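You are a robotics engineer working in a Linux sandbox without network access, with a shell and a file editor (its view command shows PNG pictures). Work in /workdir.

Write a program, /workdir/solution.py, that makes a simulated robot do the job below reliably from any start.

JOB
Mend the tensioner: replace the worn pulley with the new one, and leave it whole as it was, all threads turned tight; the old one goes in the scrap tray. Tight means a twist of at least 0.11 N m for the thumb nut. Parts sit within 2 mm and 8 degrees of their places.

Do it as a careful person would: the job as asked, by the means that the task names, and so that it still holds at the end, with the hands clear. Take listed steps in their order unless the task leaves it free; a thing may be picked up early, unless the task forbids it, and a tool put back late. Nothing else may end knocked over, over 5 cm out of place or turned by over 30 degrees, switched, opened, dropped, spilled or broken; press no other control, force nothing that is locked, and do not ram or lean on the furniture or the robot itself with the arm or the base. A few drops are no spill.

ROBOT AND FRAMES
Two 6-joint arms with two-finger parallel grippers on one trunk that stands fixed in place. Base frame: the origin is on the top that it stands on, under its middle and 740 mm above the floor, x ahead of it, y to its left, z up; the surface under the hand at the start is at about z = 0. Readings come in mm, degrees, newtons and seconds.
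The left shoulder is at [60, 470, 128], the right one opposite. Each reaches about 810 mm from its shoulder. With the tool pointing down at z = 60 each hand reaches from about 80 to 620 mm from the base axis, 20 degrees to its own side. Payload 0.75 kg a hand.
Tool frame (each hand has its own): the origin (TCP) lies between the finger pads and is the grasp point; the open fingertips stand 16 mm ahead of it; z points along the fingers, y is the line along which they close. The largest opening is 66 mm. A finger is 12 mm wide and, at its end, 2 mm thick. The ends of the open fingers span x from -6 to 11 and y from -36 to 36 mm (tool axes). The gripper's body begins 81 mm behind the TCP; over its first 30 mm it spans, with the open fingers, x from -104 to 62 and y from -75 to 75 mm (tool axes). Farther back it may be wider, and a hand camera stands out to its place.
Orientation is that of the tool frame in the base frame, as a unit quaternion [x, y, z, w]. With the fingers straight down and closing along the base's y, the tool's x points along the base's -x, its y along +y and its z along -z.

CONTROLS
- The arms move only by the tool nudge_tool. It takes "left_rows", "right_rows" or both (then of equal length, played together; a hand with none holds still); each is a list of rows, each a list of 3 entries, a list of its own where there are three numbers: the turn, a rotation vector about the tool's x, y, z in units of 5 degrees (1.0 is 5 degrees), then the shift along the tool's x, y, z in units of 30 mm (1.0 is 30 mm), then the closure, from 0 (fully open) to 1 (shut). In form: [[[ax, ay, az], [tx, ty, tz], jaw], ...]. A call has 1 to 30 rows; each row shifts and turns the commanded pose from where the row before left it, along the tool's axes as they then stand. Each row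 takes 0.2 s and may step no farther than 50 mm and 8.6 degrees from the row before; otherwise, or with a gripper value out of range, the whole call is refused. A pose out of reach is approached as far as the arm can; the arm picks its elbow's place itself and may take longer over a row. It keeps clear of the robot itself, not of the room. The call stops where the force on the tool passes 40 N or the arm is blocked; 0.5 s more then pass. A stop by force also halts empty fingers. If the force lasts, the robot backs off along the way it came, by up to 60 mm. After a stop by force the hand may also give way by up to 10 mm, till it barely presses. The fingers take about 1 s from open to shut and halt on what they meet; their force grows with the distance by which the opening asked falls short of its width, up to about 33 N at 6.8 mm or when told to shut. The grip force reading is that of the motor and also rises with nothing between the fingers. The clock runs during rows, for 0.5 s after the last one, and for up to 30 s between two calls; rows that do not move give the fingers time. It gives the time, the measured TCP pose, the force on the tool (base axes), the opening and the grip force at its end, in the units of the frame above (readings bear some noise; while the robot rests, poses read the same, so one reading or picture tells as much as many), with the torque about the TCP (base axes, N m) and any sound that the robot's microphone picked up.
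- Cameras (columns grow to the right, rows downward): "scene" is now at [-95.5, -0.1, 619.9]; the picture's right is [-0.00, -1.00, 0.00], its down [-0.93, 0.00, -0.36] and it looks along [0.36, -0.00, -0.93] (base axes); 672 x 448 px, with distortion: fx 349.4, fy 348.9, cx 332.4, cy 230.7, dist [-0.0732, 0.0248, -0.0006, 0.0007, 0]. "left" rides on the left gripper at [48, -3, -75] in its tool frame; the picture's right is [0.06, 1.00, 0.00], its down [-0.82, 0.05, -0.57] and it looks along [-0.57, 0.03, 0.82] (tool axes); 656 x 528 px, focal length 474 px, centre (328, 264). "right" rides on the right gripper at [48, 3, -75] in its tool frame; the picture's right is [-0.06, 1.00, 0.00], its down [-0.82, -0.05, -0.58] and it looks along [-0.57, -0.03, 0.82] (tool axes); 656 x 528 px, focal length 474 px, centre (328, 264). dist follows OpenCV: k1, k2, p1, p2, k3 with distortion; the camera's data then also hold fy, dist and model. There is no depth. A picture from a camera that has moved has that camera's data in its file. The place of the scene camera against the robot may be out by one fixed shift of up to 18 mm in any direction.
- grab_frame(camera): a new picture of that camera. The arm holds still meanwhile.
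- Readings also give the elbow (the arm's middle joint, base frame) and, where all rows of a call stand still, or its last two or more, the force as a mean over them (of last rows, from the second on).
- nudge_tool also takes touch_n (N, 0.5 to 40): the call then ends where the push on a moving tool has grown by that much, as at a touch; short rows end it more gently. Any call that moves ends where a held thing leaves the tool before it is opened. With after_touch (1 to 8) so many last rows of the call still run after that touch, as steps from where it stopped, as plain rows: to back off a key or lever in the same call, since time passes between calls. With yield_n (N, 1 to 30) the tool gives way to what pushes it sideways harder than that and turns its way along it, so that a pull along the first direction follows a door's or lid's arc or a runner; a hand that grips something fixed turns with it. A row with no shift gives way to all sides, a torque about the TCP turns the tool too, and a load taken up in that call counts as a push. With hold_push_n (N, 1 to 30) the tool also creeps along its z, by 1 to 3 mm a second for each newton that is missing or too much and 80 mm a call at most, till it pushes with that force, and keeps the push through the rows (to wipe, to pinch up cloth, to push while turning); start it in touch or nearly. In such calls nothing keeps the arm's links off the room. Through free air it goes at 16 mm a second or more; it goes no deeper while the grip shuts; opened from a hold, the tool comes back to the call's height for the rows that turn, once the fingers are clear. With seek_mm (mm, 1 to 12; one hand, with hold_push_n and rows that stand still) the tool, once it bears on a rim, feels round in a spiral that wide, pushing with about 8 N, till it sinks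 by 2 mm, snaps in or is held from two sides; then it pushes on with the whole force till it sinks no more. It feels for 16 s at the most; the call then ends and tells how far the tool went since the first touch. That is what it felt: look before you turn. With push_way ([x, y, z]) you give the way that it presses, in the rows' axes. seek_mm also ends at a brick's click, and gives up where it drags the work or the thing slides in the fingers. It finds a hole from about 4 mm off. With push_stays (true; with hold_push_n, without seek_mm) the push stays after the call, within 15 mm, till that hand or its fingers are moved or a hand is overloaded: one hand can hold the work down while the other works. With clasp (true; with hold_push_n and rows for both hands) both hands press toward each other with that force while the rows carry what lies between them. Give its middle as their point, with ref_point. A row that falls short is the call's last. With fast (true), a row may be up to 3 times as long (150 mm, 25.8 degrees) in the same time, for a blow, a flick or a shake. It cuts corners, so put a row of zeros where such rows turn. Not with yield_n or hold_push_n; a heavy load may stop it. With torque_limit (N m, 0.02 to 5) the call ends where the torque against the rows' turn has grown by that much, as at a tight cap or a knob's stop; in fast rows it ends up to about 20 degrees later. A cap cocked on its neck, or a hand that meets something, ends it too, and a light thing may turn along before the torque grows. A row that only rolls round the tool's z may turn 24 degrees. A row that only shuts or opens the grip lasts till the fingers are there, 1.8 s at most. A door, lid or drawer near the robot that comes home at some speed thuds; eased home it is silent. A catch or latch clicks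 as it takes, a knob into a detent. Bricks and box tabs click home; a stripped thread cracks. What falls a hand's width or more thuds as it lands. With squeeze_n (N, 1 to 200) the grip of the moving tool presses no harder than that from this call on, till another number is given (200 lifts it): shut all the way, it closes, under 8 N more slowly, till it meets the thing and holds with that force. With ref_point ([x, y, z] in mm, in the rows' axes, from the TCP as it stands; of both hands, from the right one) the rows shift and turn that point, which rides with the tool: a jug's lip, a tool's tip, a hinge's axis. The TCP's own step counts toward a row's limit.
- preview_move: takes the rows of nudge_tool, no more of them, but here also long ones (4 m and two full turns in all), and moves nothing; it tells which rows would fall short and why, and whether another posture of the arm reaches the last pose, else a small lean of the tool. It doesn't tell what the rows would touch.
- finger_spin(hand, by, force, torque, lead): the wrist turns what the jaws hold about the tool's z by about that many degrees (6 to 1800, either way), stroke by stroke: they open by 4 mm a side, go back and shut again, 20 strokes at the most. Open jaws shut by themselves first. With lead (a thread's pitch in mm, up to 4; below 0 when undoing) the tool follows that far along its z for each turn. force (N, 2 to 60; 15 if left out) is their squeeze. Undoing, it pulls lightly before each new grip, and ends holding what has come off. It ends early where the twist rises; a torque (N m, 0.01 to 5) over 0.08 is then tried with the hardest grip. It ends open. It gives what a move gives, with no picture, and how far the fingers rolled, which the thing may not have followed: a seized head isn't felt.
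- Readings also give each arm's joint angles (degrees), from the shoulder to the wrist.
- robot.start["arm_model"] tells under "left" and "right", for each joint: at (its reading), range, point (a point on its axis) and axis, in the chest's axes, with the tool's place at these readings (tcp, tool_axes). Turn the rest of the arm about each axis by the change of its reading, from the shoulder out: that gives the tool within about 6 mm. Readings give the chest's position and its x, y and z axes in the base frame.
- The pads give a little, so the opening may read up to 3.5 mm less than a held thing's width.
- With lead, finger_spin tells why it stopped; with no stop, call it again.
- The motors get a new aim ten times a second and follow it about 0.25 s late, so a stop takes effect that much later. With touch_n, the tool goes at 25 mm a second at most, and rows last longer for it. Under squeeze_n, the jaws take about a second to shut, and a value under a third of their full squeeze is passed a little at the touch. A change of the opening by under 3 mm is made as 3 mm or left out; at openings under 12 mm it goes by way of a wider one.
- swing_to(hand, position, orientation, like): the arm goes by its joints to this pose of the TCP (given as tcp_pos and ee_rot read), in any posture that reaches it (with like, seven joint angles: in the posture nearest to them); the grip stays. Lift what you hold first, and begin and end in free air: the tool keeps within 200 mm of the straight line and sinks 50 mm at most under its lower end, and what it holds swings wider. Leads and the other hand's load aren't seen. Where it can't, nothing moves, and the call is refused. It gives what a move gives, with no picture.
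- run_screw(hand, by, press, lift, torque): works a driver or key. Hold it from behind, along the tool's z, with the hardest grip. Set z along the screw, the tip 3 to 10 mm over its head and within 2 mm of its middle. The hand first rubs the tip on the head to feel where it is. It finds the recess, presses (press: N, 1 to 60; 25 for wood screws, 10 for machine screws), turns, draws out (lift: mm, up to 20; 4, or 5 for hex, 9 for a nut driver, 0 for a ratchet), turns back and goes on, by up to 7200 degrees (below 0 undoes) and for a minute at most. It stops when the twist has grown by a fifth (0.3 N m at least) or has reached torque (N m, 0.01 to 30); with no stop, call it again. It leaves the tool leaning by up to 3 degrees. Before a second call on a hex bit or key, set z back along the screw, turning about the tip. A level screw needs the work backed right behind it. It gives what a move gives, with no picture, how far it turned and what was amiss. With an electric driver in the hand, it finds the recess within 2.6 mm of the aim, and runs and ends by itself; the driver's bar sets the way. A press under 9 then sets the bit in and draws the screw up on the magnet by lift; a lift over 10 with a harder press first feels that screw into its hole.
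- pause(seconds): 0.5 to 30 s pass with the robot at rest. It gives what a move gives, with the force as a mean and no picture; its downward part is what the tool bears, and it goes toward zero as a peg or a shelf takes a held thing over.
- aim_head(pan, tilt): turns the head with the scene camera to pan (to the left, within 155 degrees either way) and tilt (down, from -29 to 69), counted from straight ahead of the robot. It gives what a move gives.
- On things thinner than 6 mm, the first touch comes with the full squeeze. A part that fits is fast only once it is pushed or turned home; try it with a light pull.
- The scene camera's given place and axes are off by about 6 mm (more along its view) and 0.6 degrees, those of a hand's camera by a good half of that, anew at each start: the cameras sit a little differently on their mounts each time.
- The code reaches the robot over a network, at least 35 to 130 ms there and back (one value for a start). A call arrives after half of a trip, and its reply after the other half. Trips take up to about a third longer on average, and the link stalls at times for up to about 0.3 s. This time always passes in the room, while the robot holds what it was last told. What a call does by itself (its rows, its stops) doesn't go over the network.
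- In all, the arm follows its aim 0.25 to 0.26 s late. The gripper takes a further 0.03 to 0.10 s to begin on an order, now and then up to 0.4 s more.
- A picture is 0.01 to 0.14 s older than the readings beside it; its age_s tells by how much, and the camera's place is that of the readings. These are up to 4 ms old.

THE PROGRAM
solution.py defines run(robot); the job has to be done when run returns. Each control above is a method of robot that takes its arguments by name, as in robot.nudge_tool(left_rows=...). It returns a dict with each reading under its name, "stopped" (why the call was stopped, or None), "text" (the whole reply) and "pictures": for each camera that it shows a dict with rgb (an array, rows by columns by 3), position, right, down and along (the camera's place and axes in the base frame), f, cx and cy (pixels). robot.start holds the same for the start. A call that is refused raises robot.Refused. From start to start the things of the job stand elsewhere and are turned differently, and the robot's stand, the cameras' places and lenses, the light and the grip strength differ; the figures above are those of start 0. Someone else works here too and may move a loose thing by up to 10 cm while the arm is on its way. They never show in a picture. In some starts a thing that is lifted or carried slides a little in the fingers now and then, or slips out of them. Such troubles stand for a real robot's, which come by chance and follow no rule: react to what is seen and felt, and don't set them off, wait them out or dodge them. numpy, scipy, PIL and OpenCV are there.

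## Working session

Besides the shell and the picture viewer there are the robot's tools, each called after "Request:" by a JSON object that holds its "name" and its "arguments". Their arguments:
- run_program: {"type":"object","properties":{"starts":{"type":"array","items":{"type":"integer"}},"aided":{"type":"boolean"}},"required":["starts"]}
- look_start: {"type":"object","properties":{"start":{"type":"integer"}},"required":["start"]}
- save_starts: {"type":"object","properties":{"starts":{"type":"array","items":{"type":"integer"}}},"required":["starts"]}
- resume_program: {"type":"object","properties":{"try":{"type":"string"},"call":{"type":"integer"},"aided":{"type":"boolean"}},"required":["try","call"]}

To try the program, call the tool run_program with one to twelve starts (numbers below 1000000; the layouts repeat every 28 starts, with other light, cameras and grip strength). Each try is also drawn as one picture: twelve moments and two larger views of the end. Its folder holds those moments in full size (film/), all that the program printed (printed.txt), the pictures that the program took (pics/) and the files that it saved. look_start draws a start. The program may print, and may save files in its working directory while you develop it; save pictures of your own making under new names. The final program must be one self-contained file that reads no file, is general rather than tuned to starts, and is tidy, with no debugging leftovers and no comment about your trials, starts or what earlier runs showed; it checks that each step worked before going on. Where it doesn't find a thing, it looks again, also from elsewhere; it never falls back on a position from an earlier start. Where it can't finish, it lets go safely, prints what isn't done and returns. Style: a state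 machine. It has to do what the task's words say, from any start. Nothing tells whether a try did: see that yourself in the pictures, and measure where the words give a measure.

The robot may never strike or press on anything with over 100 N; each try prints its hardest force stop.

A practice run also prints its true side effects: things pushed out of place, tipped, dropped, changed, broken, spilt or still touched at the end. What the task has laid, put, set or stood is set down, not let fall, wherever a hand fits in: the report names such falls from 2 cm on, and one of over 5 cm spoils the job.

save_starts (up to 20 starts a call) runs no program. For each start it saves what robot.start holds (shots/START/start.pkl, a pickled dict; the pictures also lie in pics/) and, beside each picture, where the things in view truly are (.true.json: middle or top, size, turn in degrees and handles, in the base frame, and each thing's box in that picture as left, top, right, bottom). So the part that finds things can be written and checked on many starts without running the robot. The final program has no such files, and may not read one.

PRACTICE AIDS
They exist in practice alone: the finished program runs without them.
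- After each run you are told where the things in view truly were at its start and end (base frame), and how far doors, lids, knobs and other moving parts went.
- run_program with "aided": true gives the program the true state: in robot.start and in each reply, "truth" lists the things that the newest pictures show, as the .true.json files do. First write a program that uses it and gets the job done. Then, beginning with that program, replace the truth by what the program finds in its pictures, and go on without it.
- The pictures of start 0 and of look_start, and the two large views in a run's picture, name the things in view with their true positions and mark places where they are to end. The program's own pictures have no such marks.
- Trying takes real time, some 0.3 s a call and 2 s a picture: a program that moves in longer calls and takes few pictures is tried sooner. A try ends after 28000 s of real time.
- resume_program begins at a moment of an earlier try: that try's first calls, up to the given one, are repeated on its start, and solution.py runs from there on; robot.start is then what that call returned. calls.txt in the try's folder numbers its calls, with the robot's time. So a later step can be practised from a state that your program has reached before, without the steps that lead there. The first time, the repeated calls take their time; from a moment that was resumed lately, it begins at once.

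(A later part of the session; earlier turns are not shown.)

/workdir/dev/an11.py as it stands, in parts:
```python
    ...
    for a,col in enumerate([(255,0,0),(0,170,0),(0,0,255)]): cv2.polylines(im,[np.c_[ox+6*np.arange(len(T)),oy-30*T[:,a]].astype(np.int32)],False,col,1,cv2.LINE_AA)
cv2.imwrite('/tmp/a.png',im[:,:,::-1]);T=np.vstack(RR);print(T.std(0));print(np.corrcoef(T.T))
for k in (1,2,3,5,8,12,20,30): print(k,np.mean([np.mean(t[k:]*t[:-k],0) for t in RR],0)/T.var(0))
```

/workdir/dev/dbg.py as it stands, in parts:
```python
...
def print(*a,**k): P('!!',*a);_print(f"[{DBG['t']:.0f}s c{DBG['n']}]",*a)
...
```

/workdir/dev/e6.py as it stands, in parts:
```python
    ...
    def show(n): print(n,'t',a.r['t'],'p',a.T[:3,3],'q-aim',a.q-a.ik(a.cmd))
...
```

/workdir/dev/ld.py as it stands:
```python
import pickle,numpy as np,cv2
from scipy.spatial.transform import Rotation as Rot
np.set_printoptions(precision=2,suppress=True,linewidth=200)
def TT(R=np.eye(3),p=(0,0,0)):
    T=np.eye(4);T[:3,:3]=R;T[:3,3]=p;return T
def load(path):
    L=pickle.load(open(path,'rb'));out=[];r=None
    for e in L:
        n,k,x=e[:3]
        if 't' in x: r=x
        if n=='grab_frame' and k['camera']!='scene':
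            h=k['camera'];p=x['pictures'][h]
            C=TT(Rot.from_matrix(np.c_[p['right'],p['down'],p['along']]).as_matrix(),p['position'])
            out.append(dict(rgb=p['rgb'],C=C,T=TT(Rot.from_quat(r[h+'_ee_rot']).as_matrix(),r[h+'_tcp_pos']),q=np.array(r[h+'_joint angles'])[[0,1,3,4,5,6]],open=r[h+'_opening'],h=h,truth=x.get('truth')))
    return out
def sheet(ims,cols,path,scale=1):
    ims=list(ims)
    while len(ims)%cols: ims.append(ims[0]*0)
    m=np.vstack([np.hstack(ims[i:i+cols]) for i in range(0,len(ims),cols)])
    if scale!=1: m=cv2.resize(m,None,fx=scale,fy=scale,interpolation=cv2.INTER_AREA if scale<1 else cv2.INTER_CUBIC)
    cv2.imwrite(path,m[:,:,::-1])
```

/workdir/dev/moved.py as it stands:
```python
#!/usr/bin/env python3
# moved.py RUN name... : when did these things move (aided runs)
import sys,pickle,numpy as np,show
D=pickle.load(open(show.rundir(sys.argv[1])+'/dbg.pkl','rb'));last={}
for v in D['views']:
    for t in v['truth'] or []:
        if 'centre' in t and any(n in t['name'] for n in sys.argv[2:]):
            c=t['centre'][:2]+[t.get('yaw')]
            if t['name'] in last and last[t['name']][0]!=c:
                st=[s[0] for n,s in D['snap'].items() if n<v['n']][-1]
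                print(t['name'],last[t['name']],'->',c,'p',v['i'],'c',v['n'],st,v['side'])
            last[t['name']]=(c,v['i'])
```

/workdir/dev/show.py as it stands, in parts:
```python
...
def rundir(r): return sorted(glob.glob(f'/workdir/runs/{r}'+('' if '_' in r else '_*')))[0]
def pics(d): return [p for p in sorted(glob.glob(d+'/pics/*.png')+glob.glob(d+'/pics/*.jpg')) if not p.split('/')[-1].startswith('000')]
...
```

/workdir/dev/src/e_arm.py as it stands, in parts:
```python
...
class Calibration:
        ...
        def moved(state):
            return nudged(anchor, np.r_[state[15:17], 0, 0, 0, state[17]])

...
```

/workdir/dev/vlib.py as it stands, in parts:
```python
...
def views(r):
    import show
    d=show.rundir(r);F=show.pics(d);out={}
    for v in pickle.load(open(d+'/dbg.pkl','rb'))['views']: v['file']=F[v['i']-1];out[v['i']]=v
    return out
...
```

Request:
{"name": "run_program", "arguments": {"starts": [1,8,9,11,13,14,16,18,19,20,21,23], "aided": true}}

```text
start 1: the program ran to its end; ended at 1435 s after 855 calls; force stops 1, the hardest at 40 N; side effects: none; picture: runs/023_start1/film.png
truly, at the start (base frame, mm): tensioner arm middle [122.0, 33.0, 33.0], turned -101.0 degrees; pulley middle [138.0, 226.0, 21.0], turned -91.0 degrees; pulley middle [115.0, 0.0, 45.0], turned -101.0 degrees; cage side plate middle [122.0, 33.0, 55.0], turned -101.0 degrees; thumb nut middle [129.0, 67.0, 64.0], turned -101.0 degrees; thumb nut middle [115.0, 0.0, 64.0], turned -101.0 degrees; worn pulley middle [129.0, 67.0, 45.0], turned -101.0 degrees; scrap tray top [155.0, -201.0, 4.0], turned -102.0 degrees; tensioner leaflet middle [390.0, -37.0, 133.0], turned -98.0 degrees; scrap tray middle [155.0, -201.0,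 13.0], turned -102.0 degrees; spare part board middle [138.0, 226.0, 12.0], turned -91.0 degrees; orange t-shirt middle [304.0, -550.0, 30.0], its own corners (two of the hem, then the upper outer ends) [[226.0, -529.0, 2.0], [292.0, -579.0, 5.0], [291.0, -636.0, 1.0], [248.0, -461.0, 1.0]], the middle of its top edge [402.0, -575.0, 9.0], 18% lying open
truly, at the end (base frame, mm): tensioner arm middle [122.0, 33.0, 33.0], turned -101.0 degrees; pulley middle [129.0, 67.0, 45.0], turned -72.0 degrees; pulley middle [115.0, 0.0, 45.0], turned -101.0 degrees; bearing cover middle [129.0, 67.0, 51.0], turned -94.0 degrees; bearing cover middle [115.0, 0.0, 51.0], turned -101.0 degrees; cage side plate middle [10.0, 213.0, 2.0], turned -98.0 degrees; thumb nut middle [228.0, 77.0, 7.0], turned -166.0 degrees; thumb nut middle [214.0, -9.0, 7.0], turned -176.0 degrees; worn pulley middle [155.0, -204.0, 8.0], turned -177.0 degrees; scrap tray top [156.0, -205.0, 4.0], turned -102.0 degrees; orange t-shirt middle [304.0, -550.0, 30.0], its own corners (two of the hem, then the upper outer ends) [[226.0, -529.0, 2.0], [292.0, -579.0, 5.0], [291.0, -636.0, 1.0], [248.0, -461.0, 1.0]], the middle of its top edge [402.0, -575.0, 9.0], 18% lying open; spare part board middle [137.0, 228.0, 12.0], turned -91.0 degrees; scrap tray middle [156.0, -205.0, 13.0], turned -102.0 degrees; tensioner leaflet middle [390.0, -37.0, 133.0], turned -98.0 degrees
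[417s c263] SCRAP: the right arm stopped: stopped in row 2 (right hand): the force on the tool passed its limit at 40 N (the readings are from after the stop); the commanded pose is now the measured one
[463s c300] PICK_UP: the fingers missed the new pulley
[555s c389] MOUNT: the bearing cover is not in sight
[652s c445] SEARCH: the bearing cover is not in sight
[764s c504] SEARCH: the bearing cover is not in sight
[870s c561] SEARCH: the bearing cover is not in sight
[984s c620] SEARCH: the bearing cover is not in sight
[1090s c677] SEARCH: the bearing cover is not in sight
[1202s c735] SEARCH: the bearing cover is not in sight
[1316s c794] SEARCH: the bearing cover is not in sight
[1424s c851] SEARCH: the bearing cover is not in sight
[1435s c855] Not done: the bearing cover is not in its final state, the side plate is not in its final state, the first thumb nut is not in its final state, the second thumb nut is not in its final state
[1435s c855] END

start 8: the program ran to its end; ended at 1284 s after 800 calls; force stops 0; side effects: none; picture: runs/023_start8/film.png
truly, at the start (base frame, mm): tensioner arm middle [187.0, 55.0, 33.0], turned -111.0 degrees; pulley middle [112.0, 260.0, 21.0], turned -93.0 degrees; pulley middle [175.0, 23.0, 45.0], turned -111.0 degrees; cage side plate middle [187.0, 55.0, 55.0], turned -111.0 degrees; thumb nut middle [199.0, 87.0, 64.0], turned -111.0 degrees; thumb nut middle [175.0, 23.0, 64.0], turned -111.0 degrees; worn pulley middle [199.0, 87.0, 45.0], turned -111.0 degrees; scrap tray top [90.0, -229.0, 4.0], turned -120.0 degrees; tensioner leaflet middle [385.0, -46.0, 133.0], turned -92.0 degrees; spare part board middle [112.0, 260.0, 12.0], turned -93.0 degrees; scrap tray middle [90.0,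 -229.0, 13.0], turned -120.0 degrees
truly, at the end (base frame, mm): tensioner arm middle [187.0, 55.0, 33.0], turned -111.0 degrees; pulley middle [199.0, 87.0, 45.0], turned -96.0 degrees; pulley middle [175.0, 23.0, 45.0], turned -111.0 degrees; bearing cover middle [199.0, 87.0, 51.0], turned -111.0 degrees; bearing cover middle [175.0, 23.0, 51.0], turned -111.0 degrees; cage side plate middle [-15.0, 220.0, 2.0], turned -105.0 degrees; thumb nut middle [211.0, 200.0, 7.0], turned -171.0 degrees; thumb nut middle [116.0, 126.0, 7.0], turned 177.0 degrees; worn pulley middle [93.0, -230.0, 8.0], turned -45.0 degrees; scrap tray top [94.0, -226.0, 4.0], turned -120.0 degrees; orange t-shirt middle [303.0, -550.0, 30.0], its own corners (two of the hem, then the upper outer ends) [[226.0, -529.0, 2.0], [292.0, -579.0, 5.0], [291.0, -636.0, 1.0], [248.0, -461.0, 1.0]], the middle of its top edge [402.0, -575.0, 9.0], 18% lying open; spare part board middle [112.0, 261.0, 12.0], turned -93.0 degrees; scrap tray middle [94.0, -226.0, 13.0], turned -120.0 degrees; tensioner leaflet middle [385.0, -46.0, 133.0], turned -92.0 degrees
[516s c381] MOUNT: the bearing cover is not in sight
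[612s c437] SEARCH: the bearing cover is not in sight
[719s c495] SEARCH: the bearing cover is not in sight
[748s c508] PICK_UP: the bearing cover is not in sight
[841s c564] SEARCH: the bearing cover is not in sight
[949s c622] SEARCH: the bearing cover is not in sight
[1056s c680] SEARCH: the bearing cover is not in sight
[1163s c738] SEARCH: the bearing cover is not in sight
[1272s c796] SEARCH: the bearing cover is not in sight
[1284s c800] Not done: the bearing cover is not in its final state, the side plate is not in its final state, the first thumb nut is not in its final state, the second thumb nut is not in its final state
[1284s c800] END

start 9: the program ran to its end; ended at 1160 s after 704 calls; force stops 0; side effects: none; picture: runs/023_start9/film.png
truly, at the start (base frame, mm): tensioner arm middle [119.0, 49.0, 33.0], turned -78.0 degrees; pulley middle [105.0, 233.0, 21.0], turned -73.0 degrees; pulley middle [126.0, 16.0, 45.0], turned -78.0 degrees; cage side plate middle [119.0, 49.0, 55.0], turned -78.0 degrees; thumb nut middle [112.0, 82.0, 64.0], turned -78.0 degrees; thumb nut middle [126.0, 16.0, 64.0], turned -78.0 degrees; worn pulley middle [112.0, 82.0, 45.0], turned -78.0 degrees; scrap tray top [139.0, -182.0, 4.0], turned -81.0 degrees; tensioner leaflet middle [387.0, 7.0, 133.0], turned -90.0 degrees; scrap tray middle [139.0, -182.0, 13.0], turned -81.0 degrees; spare part board middle [105.0, 233.0, 12.0], turned -73.0 degrees
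truly, at the end (base frame, mm): tensioner arm middle [119.0, 49.0, 33.0], turned -78.0 degrees; pulley middle [113.0, 82.0, 45.0], turned -93.0 degrees; pulley middle [126.0, 16.0, 45.0], turned -78.0 degrees; bearing cover middle [112.0, 83.0, 51.0], turned -70.0 degrees; bearing cover middle [126.0, 16.0, 51.0], turned -78.0 degrees; cage side plate middle [-27.0, 202.0, 2.0], turned -104.0 degrees; thumb nut middle [216.0, 82.0, 7.0], turned -127.0 degrees; thumb nut middle [202.0, 136.0, 7.0], turned -139.0 degrees; worn pulley middle [139.0, -180.0, 8.0], turned -126.0 degrees; scrap tray top [138.0, -178.0, 4.0], turned -81.0 degrees; orange t-shirt middle [304.0, -550.0, 30.0], its own corners (two of the hem, then the upper outer ends) [[226.0, -529.0, 2.0], [292.0, -579.0, 5.0], [291.0, -636.0, 1.0], [248.0, -461.0, 1.0]], the middle of its top edge [402.0, -575.0, 9.0], 18% lying open; spare part board middle [102.0, 232.0, 12.0], turned -73.0 degrees; scrap tray middle [138.0, -178.0, 13.0], turned -81.0 degrees; tensioner leaflet middle [387.0, 7.0, 133.0], turned -90.0 degrees
[497s c352] MOUNT: the bearing cover is not in sight
[569s c394] SEARCH: the bearing cover is not in sight
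[652s c438] SEARCH: the bearing cover is not in sight
[736s c482] SEARCH: the bearing cover is not in sight
[818s c526] SEARCH: the bearing cover is not in sight
[903s c570] SEARCH: the bearing cover is not in sight
[988s c614] SEARCH: the bearing cover is not in sight
[1064s c656] SEARCH: the bearing cover is not in sight
[1148s c700] SEARCH: the bearing cover is not in sight
[1160s c704] Not done: the bearing cover is not in its final state, the side plate is not in its final state, the first thumb nut is not in its final state, the second thumb nut is not in its final state
[1160s c704] END

start 11: the program ran to its end; ended at 972 s after 491 calls; force stops 0; side effects: none; picture: runs/023_start11/film.png
truly, at the start (base frame, mm): tensioner arm middle [147.0, 7.0, 33.0], turned -81.0 degrees; pulley middle [98.0, 197.0, 21.0], turned -107.0 degrees; pulley middle [152.0, -27.0, 45.0], turned -81.0 degrees; cage side plate middle [147.0, 7.0, 55.0], turned -81.0 degrees; thumb nut middle [142.0, 40.0, 64.0], turned -81.0 degrees; thumb nut middle [152.0, -27.0, 64.0], turned -81.0 degrees; worn pulley middle [142.0, 40.0, 45.0], turned -81.0 degrees; scrap tray top [103.0, -272.0, 4.0], turned -100.0 degrees; tensioner leaflet middle [338.0, -24.0, 133.0], turned -86.0 degrees; spare part board middle [98.0, 197.0, 12.0], turned -107.0 degrees; scrap tray middle [103.0, -272.0, 13.0], turned -100.0 degrees
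truly, at the end (base frame, mm): tensioner arm middle [147.0, 7.0, 33.0], turned -81.0 degrees; pulley middle [98.0, 197.0, 21.0], turned -107.0 degrees; pulley middle [152.0, -27.0, 45.0], turned -81.0 degrees; cage side plate middle [147.0, 7.0, 55.0], turned -81.0 degrees; thumb nut middle [142.0, 40.0, 64.0], turned -81.0 degrees; thumb nut middle [152.0, -27.0, 64.0], turned -81.0 degrees; worn pulley middle [142.0, 40.0, 45.0], turned -81.0 degrees; scrap tray top [103.0, -272.0, 4.0], turned -100.0 degrees; orange t-shirt middle [304.0, -600.0, 30.0], its own corners (two of the hem, then the upper outer ends) [[226.0, -579.0, 2.0], [292.0, -629.0, 5.0], [291.0, -686.0, 1.0], [248.0, -511.0, 1.0]], the middle of its top edge [402.0, -625.0, 9.0], 18% lying open; scrap tray middle [103.0, -272.0, 13.0], turned -100.0 degrees; spare part board middle [98.0, 197.0, 12.0], turned -107.0 degrees; tensioner leaflet middle [338.0, -24.0, 133.0], turned -86.0 degrees
[40s c23] UNSCREW: the second thumb nut is not in sight
[182s c97] SEARCH: the second thumb nut is not in sight
[308s c159] SEARCH: the second thumb nut is not in sight
[358s c187] PICK_UP: the second thumb nut is not in sight
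[483s c249] SEARCH: the second thumb nut is not in sight
[584s c301] SEARCH: the second thumb nut is not in sight
[709s c363] SEARCH: the second thumb nut is not in sight
[834s c425] SEARCH: the second thumb nut is not in sight
[960s c487] SEARCH: the second thumb nut is not in sight
[972s c491] Not done: the worn pulley is not in its final state, the new pulley is not in its final state, the bearing cover is not in its final state, the side plate is not in its final state, the first thumb nut is not in its final state, the second thumb nut is not in its final state
[972s c491] END

start 13: the program ran to its end; ended at 922 s after 679 calls; force stops 0; side effects: none; picture: runs/023_start13/film.png
truly, at the start (base frame, mm): tensioner arm middle [155.0, -1.0, 33.0], turned -110.0 degrees; pulley middle [85.0, 204.0, 21.0], turned -62.0 degrees; pulley middle [143.0, -33.0, 45.0], turned -110.0 degrees; cage side plate middle [155.0, -1.0, 55.0], turned -110.0 degrees; thumb nut middle [166.0, 31.0, 64.0], turned -110.0 degrees; thumb nut middle [143.0, -33.0, 64.0], turned -110.0 degrees; worn pulley middle [166.0, 31.0, 45.0], turned -110.0 degrees; scrap tray top [144.0, -188.0, 4.0], turned -86.0 degrees; tensioner leaflet middle [383.0, -15.0, 133.0], turned -79.0 degrees; scrap tray middle [144.0, -188.0, 13.0], turned -86.0 degrees; spare part board middle [85.0, 204.0, 12.0], turned -62.0 degrees
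truly, at the end (base frame, mm): tensioner arm middle [155.0, -1.0, 33.0], turned -110.0 degrees; pulley middle [167.0, 31.0, 45.0], turned -50.0 degrees; pulley middle [143.0, -33.0, 45.0], turned -110.0 degrees; cage side plate middle [155.0, -1.0, 55.0], turned -110.0 degrees; thumb nut middle [166.0, 31.0, 64.0], turned 170.0 degrees; thumb nut middle [143.0, -33.0, 64.0], turned -166.0 degrees; worn pulley middle [143.0, -184.0, 8.0], turned -161.0 degrees; scrap tray top [142.0, -183.0, 4.0], turned -86.0 degrees; orange t-shirt middle [304.0, -550.0, 30.0], its own corners (two of the hem, then the upper outer ends) [[226.0, -529.0, 2.0], [292.0, -579.0, 5.0], [291.0, -636.0, 1.0], [248.0, -461.0, 1.0]], the middle of its top edge [402.0, -575.0, 9.0], 18% lying open; scrap tray middle [142.0, -183.0, 13.0], turned -86.0 degrees; spare part board middle [85.0, 204.0, 12.0], turned -62.0 degrees; tensioner leaflet middle [383.0, -15.0, 133.0], turned -79.0 degrees
[723s c536] The first thumb nut is tight at 0.25 N m.
[908s c674] The second thumb nut is tight at 0.24 N m.
[922s c679] The tensioner is mended.
[922s c679] END

start 14: the program ran to its end; ended at 907 s after 636 calls; force stops 0; side effects: none; picture: runs/023_start14/film.png
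truly, at the start (base frame, mm): tensioner arm middle [187.0, -21.0, 33.0], turned -108.0 degrees; pulley middle [155.0, 249.0, 21.0], turned -89.0 degrees; pulley middle [176.0, -53.0, 45.0], turned -108.0 degrees; cage side plate middle [187.0, -21.0, 55.0], turned -108.0 degrees; thumb nut middle [197.0, 12.0, 64.0], turned -108.0 degrees; thumb nut middle [176.0, -53.0, 64.0], turned -108.0 degrees; worn pulley middle [197.0, 12.0, 45.0], turned -108.0 degrees; scrap tray top [74.0, -242.0, 4.0], turned -71.0 degrees; tensioner leaflet middle [374.0, -4.0, 133.0], turned -88.0 degrees; orange t-shirt middle [303.0, -550.0, 30.0], its own corners (two of the hem, then the upper outer ends) [[226.0, -529.0, 2.0], [292.0, -579.0, 5.0], [291.0, -636.0, 1.0], [248.0, -461.0, 1.0]], the middle of its top edge [402.0, -575.0, 9.0], 18% lying open; spare part board middle [155.0, 249.0, 12.0], turned -89.0 degrees; scrap tray middle [74.0, -242.0, 13.0], turned -71.0 degrees
truly, at the end (base frame, mm): tensioner arm middle [187.0, -21.0, 33.0], turned -108.0 degrees; pulley middle [198.0, 12.0, 45.0], turned -108.0 degrees; pulley middle [176.0, -53.0, 45.0], turned -108.0 degrees; cage side plate middle [187.0, -20.0, 55.0], turned -108.0 degrees; thumb nut middle [197.0, 12.0, 64.0], turned -177.0 degrees; thumb nut middle [176.0, -53.0, 64.0], turned -180.0 degrees; worn pulley middle [75.0, -245.0, 8.0], turned -144.0 degrees; scrap tray top [72.0, -239.0, 4.0], turned -71.0 degrees; orange t-shirt middle [303.0, -550.0, 30.0], its own corners (two of the hem, then the upper outer ends) [[226.0, -529.0, 2.0], [292.0, -579.0, 5.0], [291.0, -636.0, 1.0], [248.0, -461.0, 1.0]], the middle of its top edge [402.0, -575.0, 9.0], 18% lying open; spare part board middle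 [156.0, 249.0, 12.0], turned -89.0 degrees; scrap tray middle [72.0, -239.0, 13.0], turned -71.0 degrees
[735s c519] The first thumb nut is tight at 0.25 N m.
[894s c631] The second thumb nut is tight at 0.22 N m.
[907s c636] The tensioner is mended.
[907s c636] END

start 16: the program ran to its end; ended at 877 s after 656 calls; force stops 0; side effects: none; picture: runs/023_start16/film.png
truly, at the start (base frame, mm): tensioner arm middle [188.0, 29.0, 33.0], turned -72.0 degrees; pulley middle [138.0, 273.0, 21.0], turned -104.0 degrees; pulley middle [198.0, -3.0, 45.0], turned -72.0 degrees; cage side plate middle [188.0, 29.0, 55.0], turned -72.0 degrees; thumb nut middle [177.0, 62.0, 64.0], turned -72.0 degrees; thumb nut middle [198.0, -3.0, 64.0], turned -72.0 degrees; worn pulley middle [177.0, 62.0, 45.0], turned -72.0 degrees; scrap tray top [156.0, -242.0, 4.0], turned -89.0 degrees; tensioner leaflet middle [390.0, 3.0, 133.0], turned -84.0 degrees; scrap tray middle [156.0, -242.0, 13.0], turned -89.0 degrees; spare part board middle [138.0, 273.0, 12.0], turned -104.0 degrees
truly, at the end (base frame, mm): tensioner arm middle [188.0, 29.0, 33.0], turned -72.0 degrees; pulley middle [178.0, 62.0, 45.0], turned -102.0 degrees; pulley middle [198.0, -3.0, 45.0], turned -72.0 degrees; cage side plate middle [188.0, 29.0, 55.0], turned -72.0 degrees; thumb nut middle [177.0, 62.0, 64.0], turned -145.0 degrees; thumb nut middle [198.0, -3.0, 64.0], turned -144.0 degrees; worn pulley middle [155.0, -239.0, 8.0], turned -133.0 degrees; scrap tray top [155.0, -237.0, 4.0], turned -89.0 degrees; orange t-shirt middle [303.0, -550.0, 30.0], its own corners (two of the hem, then the upper outer ends) [[226.0, -529.0, 2.0], [292.0, -579.0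, 5.0], [291.0, -636.0, 1.0], [248.0, -461.0, 1.0]], the middle of its top edge [402.0, -575.0, 9.0], 18% lying open; spare part board middle [138.0, 273.0, 12.0], turned -104.0 degrees; scrap tray middle [155.0, -237.0, 13.0], turned -89.0 degrees; tensioner leaflet middle [390.0, 3.0, 133.0], turned -84.0 degrees
[672s c501] The first thumb nut is tight at 0.30 N m.
[863s c651] The second thumb nut is tight at 0.25 N m.
[877s c656] The tensioner is mended.
[877s c656] END

start 18: the program ran to its end; ended at 1096 s after 772 calls; force stops 0; side effects: none; picture: runs/023_start18/film.png
truly, at the start (base frame, mm): tensioner arm middle [168.0, 61.0, 33.0], turned -106.0 degrees; pulley middle [158.0, 243.0, 21.0], turned -98.0 degrees; pulley middle [158.0, 28.0, 45.0], turned -106.0 degrees; cage side plate middle [168.0, 61.0, 55.0], turned -106.0 degrees; thumb nut middle [177.0, 93.0, 64.0], turned -106.0 degrees; thumb nut middle [158.0, 28.0, 64.0], turned -106.0 degrees; worn pulley middle [177.0, 93.0, 45.0], turned -106.0 degrees; scrap tray top [107.0, -148.0, 4.0], turned -91.0 degrees; tensioner leaflet middle [357.0, -37.0, 133.0], turned -93.0 degrees; spare part board middle [158.0, 243.0, 12.0], turned -98.0 degrees; scrap tray middle [107.0, -148.0, 13.0], turned -91.0 degrees
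truly, at the end (base frame, mm): tensioner arm middle [168.0, 61.0, 33.0], turned -106.0 degrees; pulley middle [177.0, 93.0, 45.0], turned -106.0 degrees; pulley middle [158.0, 28.0, 45.0], turned -106.0 degrees; cage side plate middle [167.0, 61.0, 55.0], turned -106.0 degrees; thumb nut middle [177.0, 93.0, 64.0], turned -172.0 degrees; thumb nut middle [158.0, 28.0, 64.0], turned -152.0 degrees; worn pulley middle [105.0, -146.0, 8.0], turned -165.0 degrees; scrap tray top [106.0, -143.0, 4.0], turned -91.0 degrees; orange t-shirt middle [304.0, -550.0, 30.0], its own corners (two of the hem, then the upper outer ends) [[226.0, -529.0, 2.0], [292.0, -579.0, 5.0], [291.0, -636.0, 1.0], [248.0, -461.0, 1.0]], the middle of its top edge [402.0, -575.0, 9.0], 18% lying open; spare part board middle [157.0, 243.0, 12.0], turned -98.0 degrees; scrap tray middle [106.0, -143.0, 13.0], turned -91.0 degrees
[522s c383] MOUNT: the bearing cover is not in sight
[605s c432] SEARCH: the bearing cover is not in sight
[634s c445] PICK_UP: the bearing cover is not in sight
[715s c494] SEARCH: the bearing cover is not in sight
[917s c644] The first thumb nut is tight at 0.22 N m.
[1080s c767] The second thumb nut is tight at 0.23 N m.
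[1096s c772] The tensioner is mended.
[1096s c772] END

start 19: the program ran to its end; ended at 1260 s after 760 calls; force stops 0; side effects: none; picture: runs/023_start19/film.png
truly, at the start (base frame, mm): tensioner arm middle [164.0, 37.0, 33.0], turned -114.0 degrees; pulley middle [158.0, 242.0, 21.0], turned -96.0 degrees; pulley middle [151.0, 6.0, 45.0], turned -114.0 degrees; cage side plate middle [164.0, 37.0, 55.0], turned -114.0 degrees; thumb nut middle [178.0, 68.0, 64.0], turned -114.0 degrees; thumb nut middle [151.0, 6.0, 64.0], turned -114.0 degrees; worn pulley middle [178.0, 68.0, 45.0], turned -114.0 degrees; scrap tray top [106.0, -210.0, 4.0], turned -75.0 degrees; tensioner leaflet middle [372.0, 20.0, 133.0], turned -96.0 degrees; spare part board middle [158.0, 242.0, 12.0], turned -96.0 degrees; scrap tray middle [106.0, -210.0, 13.0], turned -75.0 degrees; orange t-shirt middle [303.0, -550.0, 30.0], its own corners (two of the hem, then the upper outer ends) [[226.0, -529.0, 2.0], [292.0, -579.0, 5.0], [291.0, -636.0, 1.0], [248.0, -461.0, 1.0]], the middle of its top edge [402.0, -575.0, 9.0], 18% lying open
truly, at the end (base frame, mm): tensioner arm middle [164.0, 38.0, 33.0], turned -113.0 degrees; pulley middle [177.0, 69.0, 45.0], turned -99.0 degrees; pulley middle [150.0, 7.0, 45.0], turned -113.0 degrees; bearing cover middle [177.0, 69.0, 51.0], turned -136.0 degrees; bearing cover middle [151.0, 7.0, 51.0], turned -113.0 degrees; cage side plate middle [-17.0, 240.0, 2.0], turned -109.0 degrees; thumb nut middle [37.0, 212.0, 7.0], turned 153.0 degrees; thumb nut middle [97.0, 127.0, 7.0], turned 171.0 degrees; worn pulley middle [105.0, -210.0, 8.0], turned -179.0 degrees; scrap tray top [106.0, -210.0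, 4.0], turned -75.0 degrees; orange t-shirt middle [303.0, -550.0, 30.0], its own corners (two of the hem, then the upper outer ends) [[226.0, -529.0, 2.0], [292.0, -579.0, 5.0], [291.0, -636.0, 1.0], [248.0, -461.0, 1.0]], the middle of its top edge [402.0, -575.0, 9.0], 18% lying open; spare part board middle [155.0, 242.0, 12.0], turned -96.0 degrees; scrap tray middle [106.0, -210.0, 13.0], turned -75.0 degrees; tensioner leaflet middle [372.0, 20.0, 133.0], turned -96.0 degrees
[482s c335] MOUNT: the bearing cover stands 2.4 mm too high
[497s c351] TAKE_OFF: the bearing cover slipped out of the fingers
[599s c409] SEARCH: the bearing cover is not in sight
[707s c467] SEARCH: the bearing cover is not in sight
[815s c525] SEARCH: the bearing cover is not in sight
[924s c583] SEARCH: the bearing cover is not in sight
[1033s c641] SEARCH: the bearing cover is not in sight
[1142s c699] SEARCH: the bearing cover is not in sight
[1252s c757] SEARCH: the bearing cover is not in sight
[1260s c760] Not done: the bearing cover is not in its final state, the side plate is not in its final state, the first thumb nut is not in its final state, the second thumb nut is not in its final state
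[1260s c760] END

start 20: the program ran to its end; ended at 882 s after 616 calls; force stops 0; side effects: none; picture: runs/023_start20/film.png
truly, at the start (base frame, mm): tensioner arm middle [141.0, 48.0, 33.0], turned -67.0 degrees; pulley middle [67.0, 225.0, 21.0], turned -93.0 degrees; pulley middle [154.0, 17.0, 45.0], turned -67.0 degrees; cage side plate middle [141.0, 48.0, 55.0], turned -67.0 degrees; thumb nut middle [128.0, 79.0, 64.0], turned -67.0 degrees; thumb nut middle [154.0, 17.0, 64.0], turned -67.0 degrees; worn pulley middle [128.0, 79.0, 45.0], turned -67.0 degrees; scrap tray top [150.0, -161.0, 4.0], turned -78.0 degrees; tensioner leaflet middle [390.0, -35.0, 133.0], turned -102.0 degrees; scrap tray middle [150.0, -161.0, 13.0], turned -78.0 degrees; spare part board middle [67.0, 225.0, 12.0], turned -93.0 degrees
truly, at the end (base frame, mm): tensioner arm middle [140.0, 48.0, 33.0], turned -68.0 degrees; pulley middle [128.0, 80.0, 45.0], turned -83.0 degrees; pulley middle [153.0, 17.0, 45.0], turned -68.0 degrees; cage side plate middle [141.0, 48.0, 55.0], turned -68.0 degrees; thumb nut middle [128.0, 80.0, 64.0], turned -127.0 degrees; thumb nut middle [153.0, 17.0, 64.0], turned -131.0 degrees; worn pulley middle [148.0, -158.0, 8.0], turned -123.0 degrees; scrap tray top [147.0, -157.0, 4.0], turned -78.0 degrees; orange t-shirt middle [304.0, -550.0, 30.0], its own corners (two of the hem, then the upper outer ends) [[226.0, -529.0, 2.0], [292.0, -579.0, 5.0], [291.0, -636.0, 1.0], [248.0, -461.0, 1.0]], the middle of its top edge [402.0, -575.0, 9.0], 18% lying open; spare part board middle [67.0, 225.0, 12.0], turned -93.0 degrees; scrap tray middle [147.0, -157.0, 13.0], turned -78.0 degrees; tensioner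 leaflet middle [390.0, -35.0, 133.0], turned -102.0 degrees
[688s c482] The first thumb nut is tight at 0.22 N m.
[867s c611] The second thumb nut is tight at 0.26 N m.
[882s c616] The tensioner is mended.
[882s c616] END

start 21: the program ran to its end; ended at 977 s after 736 calls; force stops 0; side effects: none; picture: runs/023_start21/film.png
truly, at the start (base frame, mm): tensioner arm middle [158.0, -62.0, 33.0], turned -102.0 degrees; pulley middle [128.0, 216.0, 21.0], turned -71.0 degrees; pulley middle [151.0, -96.0, 45.0], turned -102.0 degrees; cage side plate middle [158.0, -62.0, 55.0], turned -102.0 degrees; thumb nut middle [165.0, -29.0, 64.0], turned -102.0 degrees; thumb nut middle [151.0, -96.0, 64.0], turned -102.0 degrees; worn pulley middle [165.0, -29.0, 45.0], turned -102.0 degrees; scrap tray top [71.0, -259.0, 4.0], turned -128.0 degrees; tensioner leaflet middle [378.0, -34.0, 133.0], turned -101.0 degrees; scrap tray middle [71.0, -259.0, 13.0], turned -128.0 degrees; spare part board middle [128.0, 216.0, 12.0], turned -71.0 degrees; orange t-shirt middle [303.0, -600.0, 30.0], its own corners (two of the hem, then the upper outer ends) [[226.0, -579.0, 2.0], [292.0, -629.0, 5.0], [291.0, -686.0, 1.0], [248.0, -511.0, 1.0]], the middle of its top edge [402.0, -625.0, 9.0], 18% lying open
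truly, at the end (base frame, mm): tensioner arm middle [158.0, -64.0, 33.0], turned -102.0 degrees; pulley middle [165.0, -30.0, 45.0], turned -72.0 degrees; pulley middle [151.0, -97.0, 45.0], turned -102.0 degrees; bearing cover middle [165.0, -31.0, 51.0], turned -126.0 degrees; bearing cover middle [151.0, -97.0, 51.0], turned -102.0 degrees; cage side plate middle [158.0, -64.0, 55.0], turned -102.0 degrees; thumb nut middle [165.0, -31.0, 64.0], turned -176.0 degrees; thumb nut middle [151.0, -97.0, 64.0], turned -178.0 degrees; worn pulley middle [77.0, -261.0, 8.0], turned -52.0 degrees; scrap tray top [72.0, -258.0, 4.0], turned -127.0 degrees; orange t-shirt middle [303.0, -600.0, 30.0], its own corners (two of the hem, then the upper outer ends) [[226.0, -579.0, 2.0], [292.0, -629.0, 5.0], [291.0, -686.0, 1.0], [248.0, -511.0, 1.0]], the middle of its top edge [402.0, -625.0, 9.0], 18% lying open; scrap tray middle [72.0, -258.0, 13.0], turned -127.0 degrees; spare part board middle [128.0, 216.0, 12.0], turned -71.0 degrees; tensioner leaflet middle [377.0, -29.0, 133.0], turned -101.0 degrees
[594s c450] MOUNT: the side plate stands 1.4 mm too high
[791s c607] The first thumb nut is tight at 0.24 N m.
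[963s c731] The second thumb nut is tight at 0.23 N m.
[977s c736] The tensioner is mended.
[977s c736] END

start 23: the program ran to its end; ended at 1371 s after 793 calls; force stops 0; side effects: none; picture: runs/023_start23/film.png
truly, at the start (base frame, mm): tensioner arm middle [148.0, 55.0, 33.0], turned -94.0 degrees; pulley middle [134.0, 236.0, 21.0], turned -58.0 degrees; pulley middle [146.0, 21.0, 45.0], turned -94.0 degrees; cage side plate middle [148.0, 55.0, 55.0], turned -94.0 degrees; thumb nut middle [151.0, 89.0, 64.0], turned -94.0 degrees; thumb nut middle [146.0, 21.0, 64.0], turned -94.0 degrees; worn pulley middle [151.0, 89.0, 45.0], turned -94.0 degrees; scrap tray top [123.0, -180.0, 4.0], turned -93.0 degrees; tensioner leaflet middle [398.0, -18.0, 133.0], turned -99.0 degrees; scrap tray middle [123.0, -180.0, 13.0], turned -93.0 degrees; spare part board middle [134.0, 236.0, 12.0], turned -58.0 degrees
truly, at the end (base frame, mm): tensioner arm middle [148.0, 55.0, 33.0], turned -94.0 degrees; pulley middle [151.0, 88.0, 45.0], turned -79.0 degrees; pulley middle [146.0, 21.0, 45.0], turned -94.0 degrees; bearing cover middle [151.0, 88.0, 51.0], turned -100.0 degrees; bearing cover middle [146.0, 21.0, 51.0], turned -94.0 degrees; cage side plate middle [253.0, 366.0, 2.0], turned -28.0 degrees; thumb nut middle [224.0, 297.0, 7.0], turned -118.0 degrees; thumb nut middle [20.0, 210.0, 7.0], turned -169.0 degrees; worn pulley middle [123.0, -176.0, 8.0], turned -168.0 degrees; scrap tray top [122.0, -175.0, 4.0], turned -93.0 degrees; orange t-shirt middle [304.0, -550.0, 30.0], its own corners (two of the hem, then the upper outer ends) [[226.0, -529.0, 2.0], [292.0, -579.0, 5.0], [291.0, -636.0, 1.0], [248.0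, -461.0, 1.0]], the middle of its top edge [402.0, -575.0, 9.0], 18% lying open; spare part board middle [133.0, 235.0, 12.0], turned -58.0 degrees; scrap tray middle [122.0, -175.0, 13.0], turned -93.0 degrees; tensioner leaflet middle [398.0, -18.0, 133.0], turned -99.0 degrees
[494s c331] MOUNT: the bearing cover is not in sight
[600s c389] SEARCH: the bearing cover is not in sight
[702s c445] SEARCH: the bearing cover is not in sight
[808s c500] SEARCH: the bearing cover is not in sight
[922s c559] SEARCH: the bearing cover is not in sight
[1040s c619] SEARCH: the bearing cover is not in sight
[1154s c678] SEARCH: the bearing cover is not in sight
[1258s c734] SEARCH: the bearing cover is not in sight
[1362s c790] SEARCH: the bearing cover is not in sight
[1371s c793] Not done: the bearing cover is not in its final state, the side plate is not in its final state, the first thumb nut is not in its final state, the second thumb nut is not in its final state
[1371s c793] END
```

```bash
cd /workdir; for s in 1 8 9 18 23 13 14 16 20 21 19; do echo -n "$s: "; awk '/STATE mount bearing/{f=1} f' runs/023_start$s/log.txt | grep -m1 "gauge bearing" | sed 's/  */ /g'; done; grep -m3 gauge runs/023_start11/log.txt; cat > dev/multi.py <<'E'
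#!/usr/bin/env python3
# multi.py RUNNO start:pic,... body [cols] [half] [scale] [raw]: crops round a body
import sys,pickle,cv2,numpy as np,show
from ld import sheet
a=sys.argv;ims=[];h=int(a[5]) if len(a)>5 else 60;s=float(a[6]) if len(a)>6 else 2
for t in a[2].split(','):
    st,i=t.split(':');i=int(i);d=show.rundir(f'{a[1]}_start{st}')
    v=[v for v in pickle.load(open(d+'/dbg.pkl','rb'))['views'] if v['i']==i][0]
    b=[b for k,b in v['seen'].items() if k.startswith(a[3])][0];c=b['pts'].mean(0).round().astype(int)-h
    im=cv2.copyMakeBorder(cv2.imread(show.pics(d)[i-1])[:,:,::-1],300,300,300,300,0)[c[1]+300:c[1]+300+2*h,c[0]+300:c[0]+300+2*h]
    im=cv2.resize((255*(im/255)**.75).astype(np.uint8),None,fx=s,fy=s,interpolation=cv2.INTER_CUBIC)
    if len(a)<=7:
        for x,o in zip(b['pts'],b['ok']): cv2.circle(im,tuple((((x-c+.5)*s-.5)*16).round().astype(int).tolist()),14,(0,255,0) if o else (255,0,255),-1,cv2.LINE_AA,4)
    ims.append(cv2.putText(im,t,(4,im.shape[0]-6),0,.5,(255,255,0),1))
sheet(ims,min(int(a[4]) if len(a)>4 else 6,len(ims)),'/tmp/a.png')
E
```

```text
1: [555s c389 p86] gauge bearing cover False rise 1.07 yaw 0.0 [ 0.45 64. ]
8: [516s c381 p81] gauge bearing cover False rise 0.57 yaw -0.0 [ 0.47 62. ]
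9: [497s c352 p77] gauge bearing cover False rise 5.43 yaw 0.0 [ 0.45 64. ]
18: [522s c383 p84] gauge bearing cover False rise 0.00 yaw -0.0 [ 0.32 59. ]
23: [494s c331 p76] gauge bearing cover False rise 0.51 yaw -0.0 [ 0.45 62. ]
13: [513s c364 p76] gauge bearing cover True rise -0.47 yaw -0.0 [ 0.73 63. ]
14: [518s c354 p76] gauge bearing cover True rise 1.10 yaw 0.0 [ 0.58 62. ]
16: [473s c339 p75] gauge bearing cover True rise 0.54 yaw -0.0 [ 0.54 63. ]
20: [498s c337 p75] gauge bearing cover True rise -0.32 yaw -0.0 [ 0.64 59. ]
21: [542s c396 p94] gauge bearing cover True rise 0.22 yaw -30.0 [ 0.79 63. ]
19: [482s c335 p75] gauge bearing cover True rise 2.41 yaw -15.0 [ 0.51 61. ]
[38s c21 p7]   gauge second thumb nut True rise -0.24 yaw 0.0 [ 0.53 80.  ]
[40s c23 p8]   gauge second thumb nut False rise -0.24 yaw 0.0 [ 0.42 80.  ]
```

```bash
cd /workdir/dev; python3 multi.py 023 1:86,8:81,9:77,18:84,23:76,13:76,14:76,19:75 bearing 4 45 3.5; cp /tmp/a.png /tmp/b.png; python3 multi.py 023 11:7,11:8,13:8,1:8 second 4 75 2.1
```

```text
(no output)
```

View /tmp/b.png

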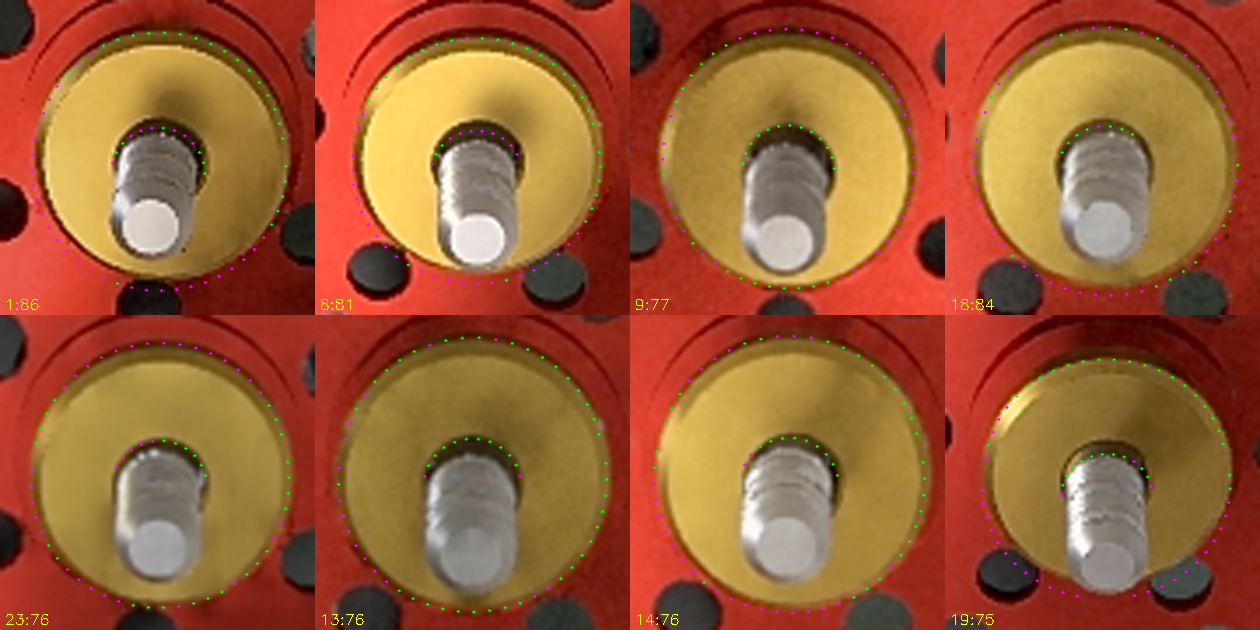

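View /tmp/a.png

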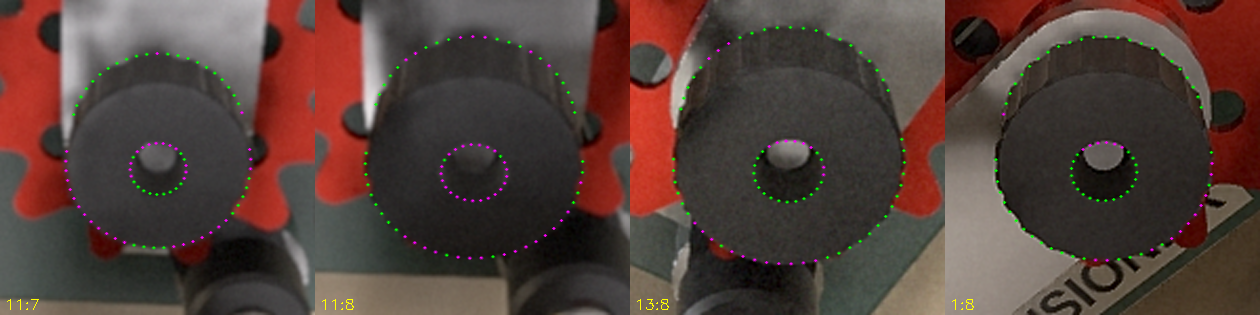

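```bash
cd /workdir/dev
cat > mkset.py <<'E'
# builds a set of (picture, bodies) cases for offline vision tests
from vlib import *
import show,random
SH={'tensioner':'TENSIONER','good pulley':'PULLEY','new pulley':'PULLEY','worn pulley':'WORN_PULLEY','bearing cover':'COVER','other bearing cover':'COVER','side plate':'PLATE','first thumb nut':'NUT','second thumb nut':'NUT','scrap tray':'TRAY'}
out=[]
for d in sorted(glob.glob('/workdir/runs/021_*')+glob.glob('/workdir/runs/023_*')):
    r=d.split('/')[-1];V=views(r);D=pickle.load(open(d+'/dbg.pkl','rb'))
    for i,v in V.items():
        n,s=[(n,s) for n,s in D['snap'].items() if n<v['n']][-1];S=pickle.loads(s[1])
        if s[0]=='search' or S['part'] is None: continue
        name=S['b'][S['part']]['name']
        if name not in v['seen']: continue
        rel=v['seen'][name]['rel'];held=v['opening']<eval(SH[name]).width+1.5
        kind='held' if held else 'stud' if 'tensioner' in v['seen'] else 'table'
        out.append(dict(run=r,i=i,file=v['file'],frame=v['frame'],mount=v['mount'],opening=v['opening'],name=name,kind=kind,state=s[0],sup=v['seen'][name]['sup'],bodies={k:(SH[k],v['frame']@b['rel']) for k,b in v['seen'].items() if k in SH}))
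pickle.dump(out,open('/workdir/dev/set.pkl','wb'))
print(Counter((c['bodies'][c['name']][0],c['kind']) for c in out))
E
python3 mkset.py; python3 - <<'E'
import pickle,numpy as np
S=pickle.load(open('/workdir/dev/set.pkl','rb'))
for k in sorted({(c['bodies'][c['name']][0],c['kind']) for c in S}):
    x=[c['sup'][0] for c in S if (c['bodies'][c['name']][0],c['kind'])==k];print(k,len(x),np.percentile(x,[0,2,10,50,90]).round(2))
E
```

```text
Counter({('NUT', 'stud'): 641, ('NUT', 'held'): 199, ('COVER', 'held'): 151, ('PLATE', 'held'): 114, ('NUT', 'table'): 109, ('PULLEY', 'held'): 93, ('COVER', 'table'): 76, ('WORN_PULLEY', 'table'): 61, ('WORN_PULLEY', 'held'): 56, ('PLATE', 'table'): 52, ('COVER', 'stud'): 52, ('PLATE', 'stud'): 51, ('PULLEY', 'table'): 51, ('WORN_PULLEY', 'stud'): 34, ('PULLEY', 'stud'): 16})
('COVER', 'held') 151 [0.12 0.72 0.77 0.88 0.98]
('COVER', 'stud') 52 [0.32 0.45 0.51 0.86 0.95]
('COVER', 'table') 76 [0.28 0.47 0.75 0.97 1.  ]
('NUT', 'held') 199 [0.24 0.39 0.79 0.94 1.  ]
('NUT', 'stud') 641 [0.42 0.61 0.71 0.84 0.92]
('NUT', 'table') 109 [0.22 0.56 0.91 1.   1.  ]
('PLATE', 'held') 114 [0.81 0.84 0.9  0.98 1.  ]
('PLATE', 'stud') 51 [0.85 0.85 0.89 0.96 1.  ]
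('PLATE', 'table') 52 [0.64 0.7  0.76 0.99 1.  ]
('PULLEY', 'held') 93 [0.15 0.64 0.74 0.78 0.87]
('PULLEY', 'stud') 16 [0.99 0.99 0.99 1.   1.  ]
('PULLEY', 'table') 51 [0.81 0.84 0.89 0.98 1.  ]
('WORN_PULLEY', 'held') 56 [0.07 0.07 0.08 0.12 0.2 ]
('WORN_PULLEY', 'stud') 34 [0.63 0.64 0.67 0.81 0.95]
('WORN_PULLEY', 'table') 61 [0.39 0.57 0.6  0.7  0.85]
```

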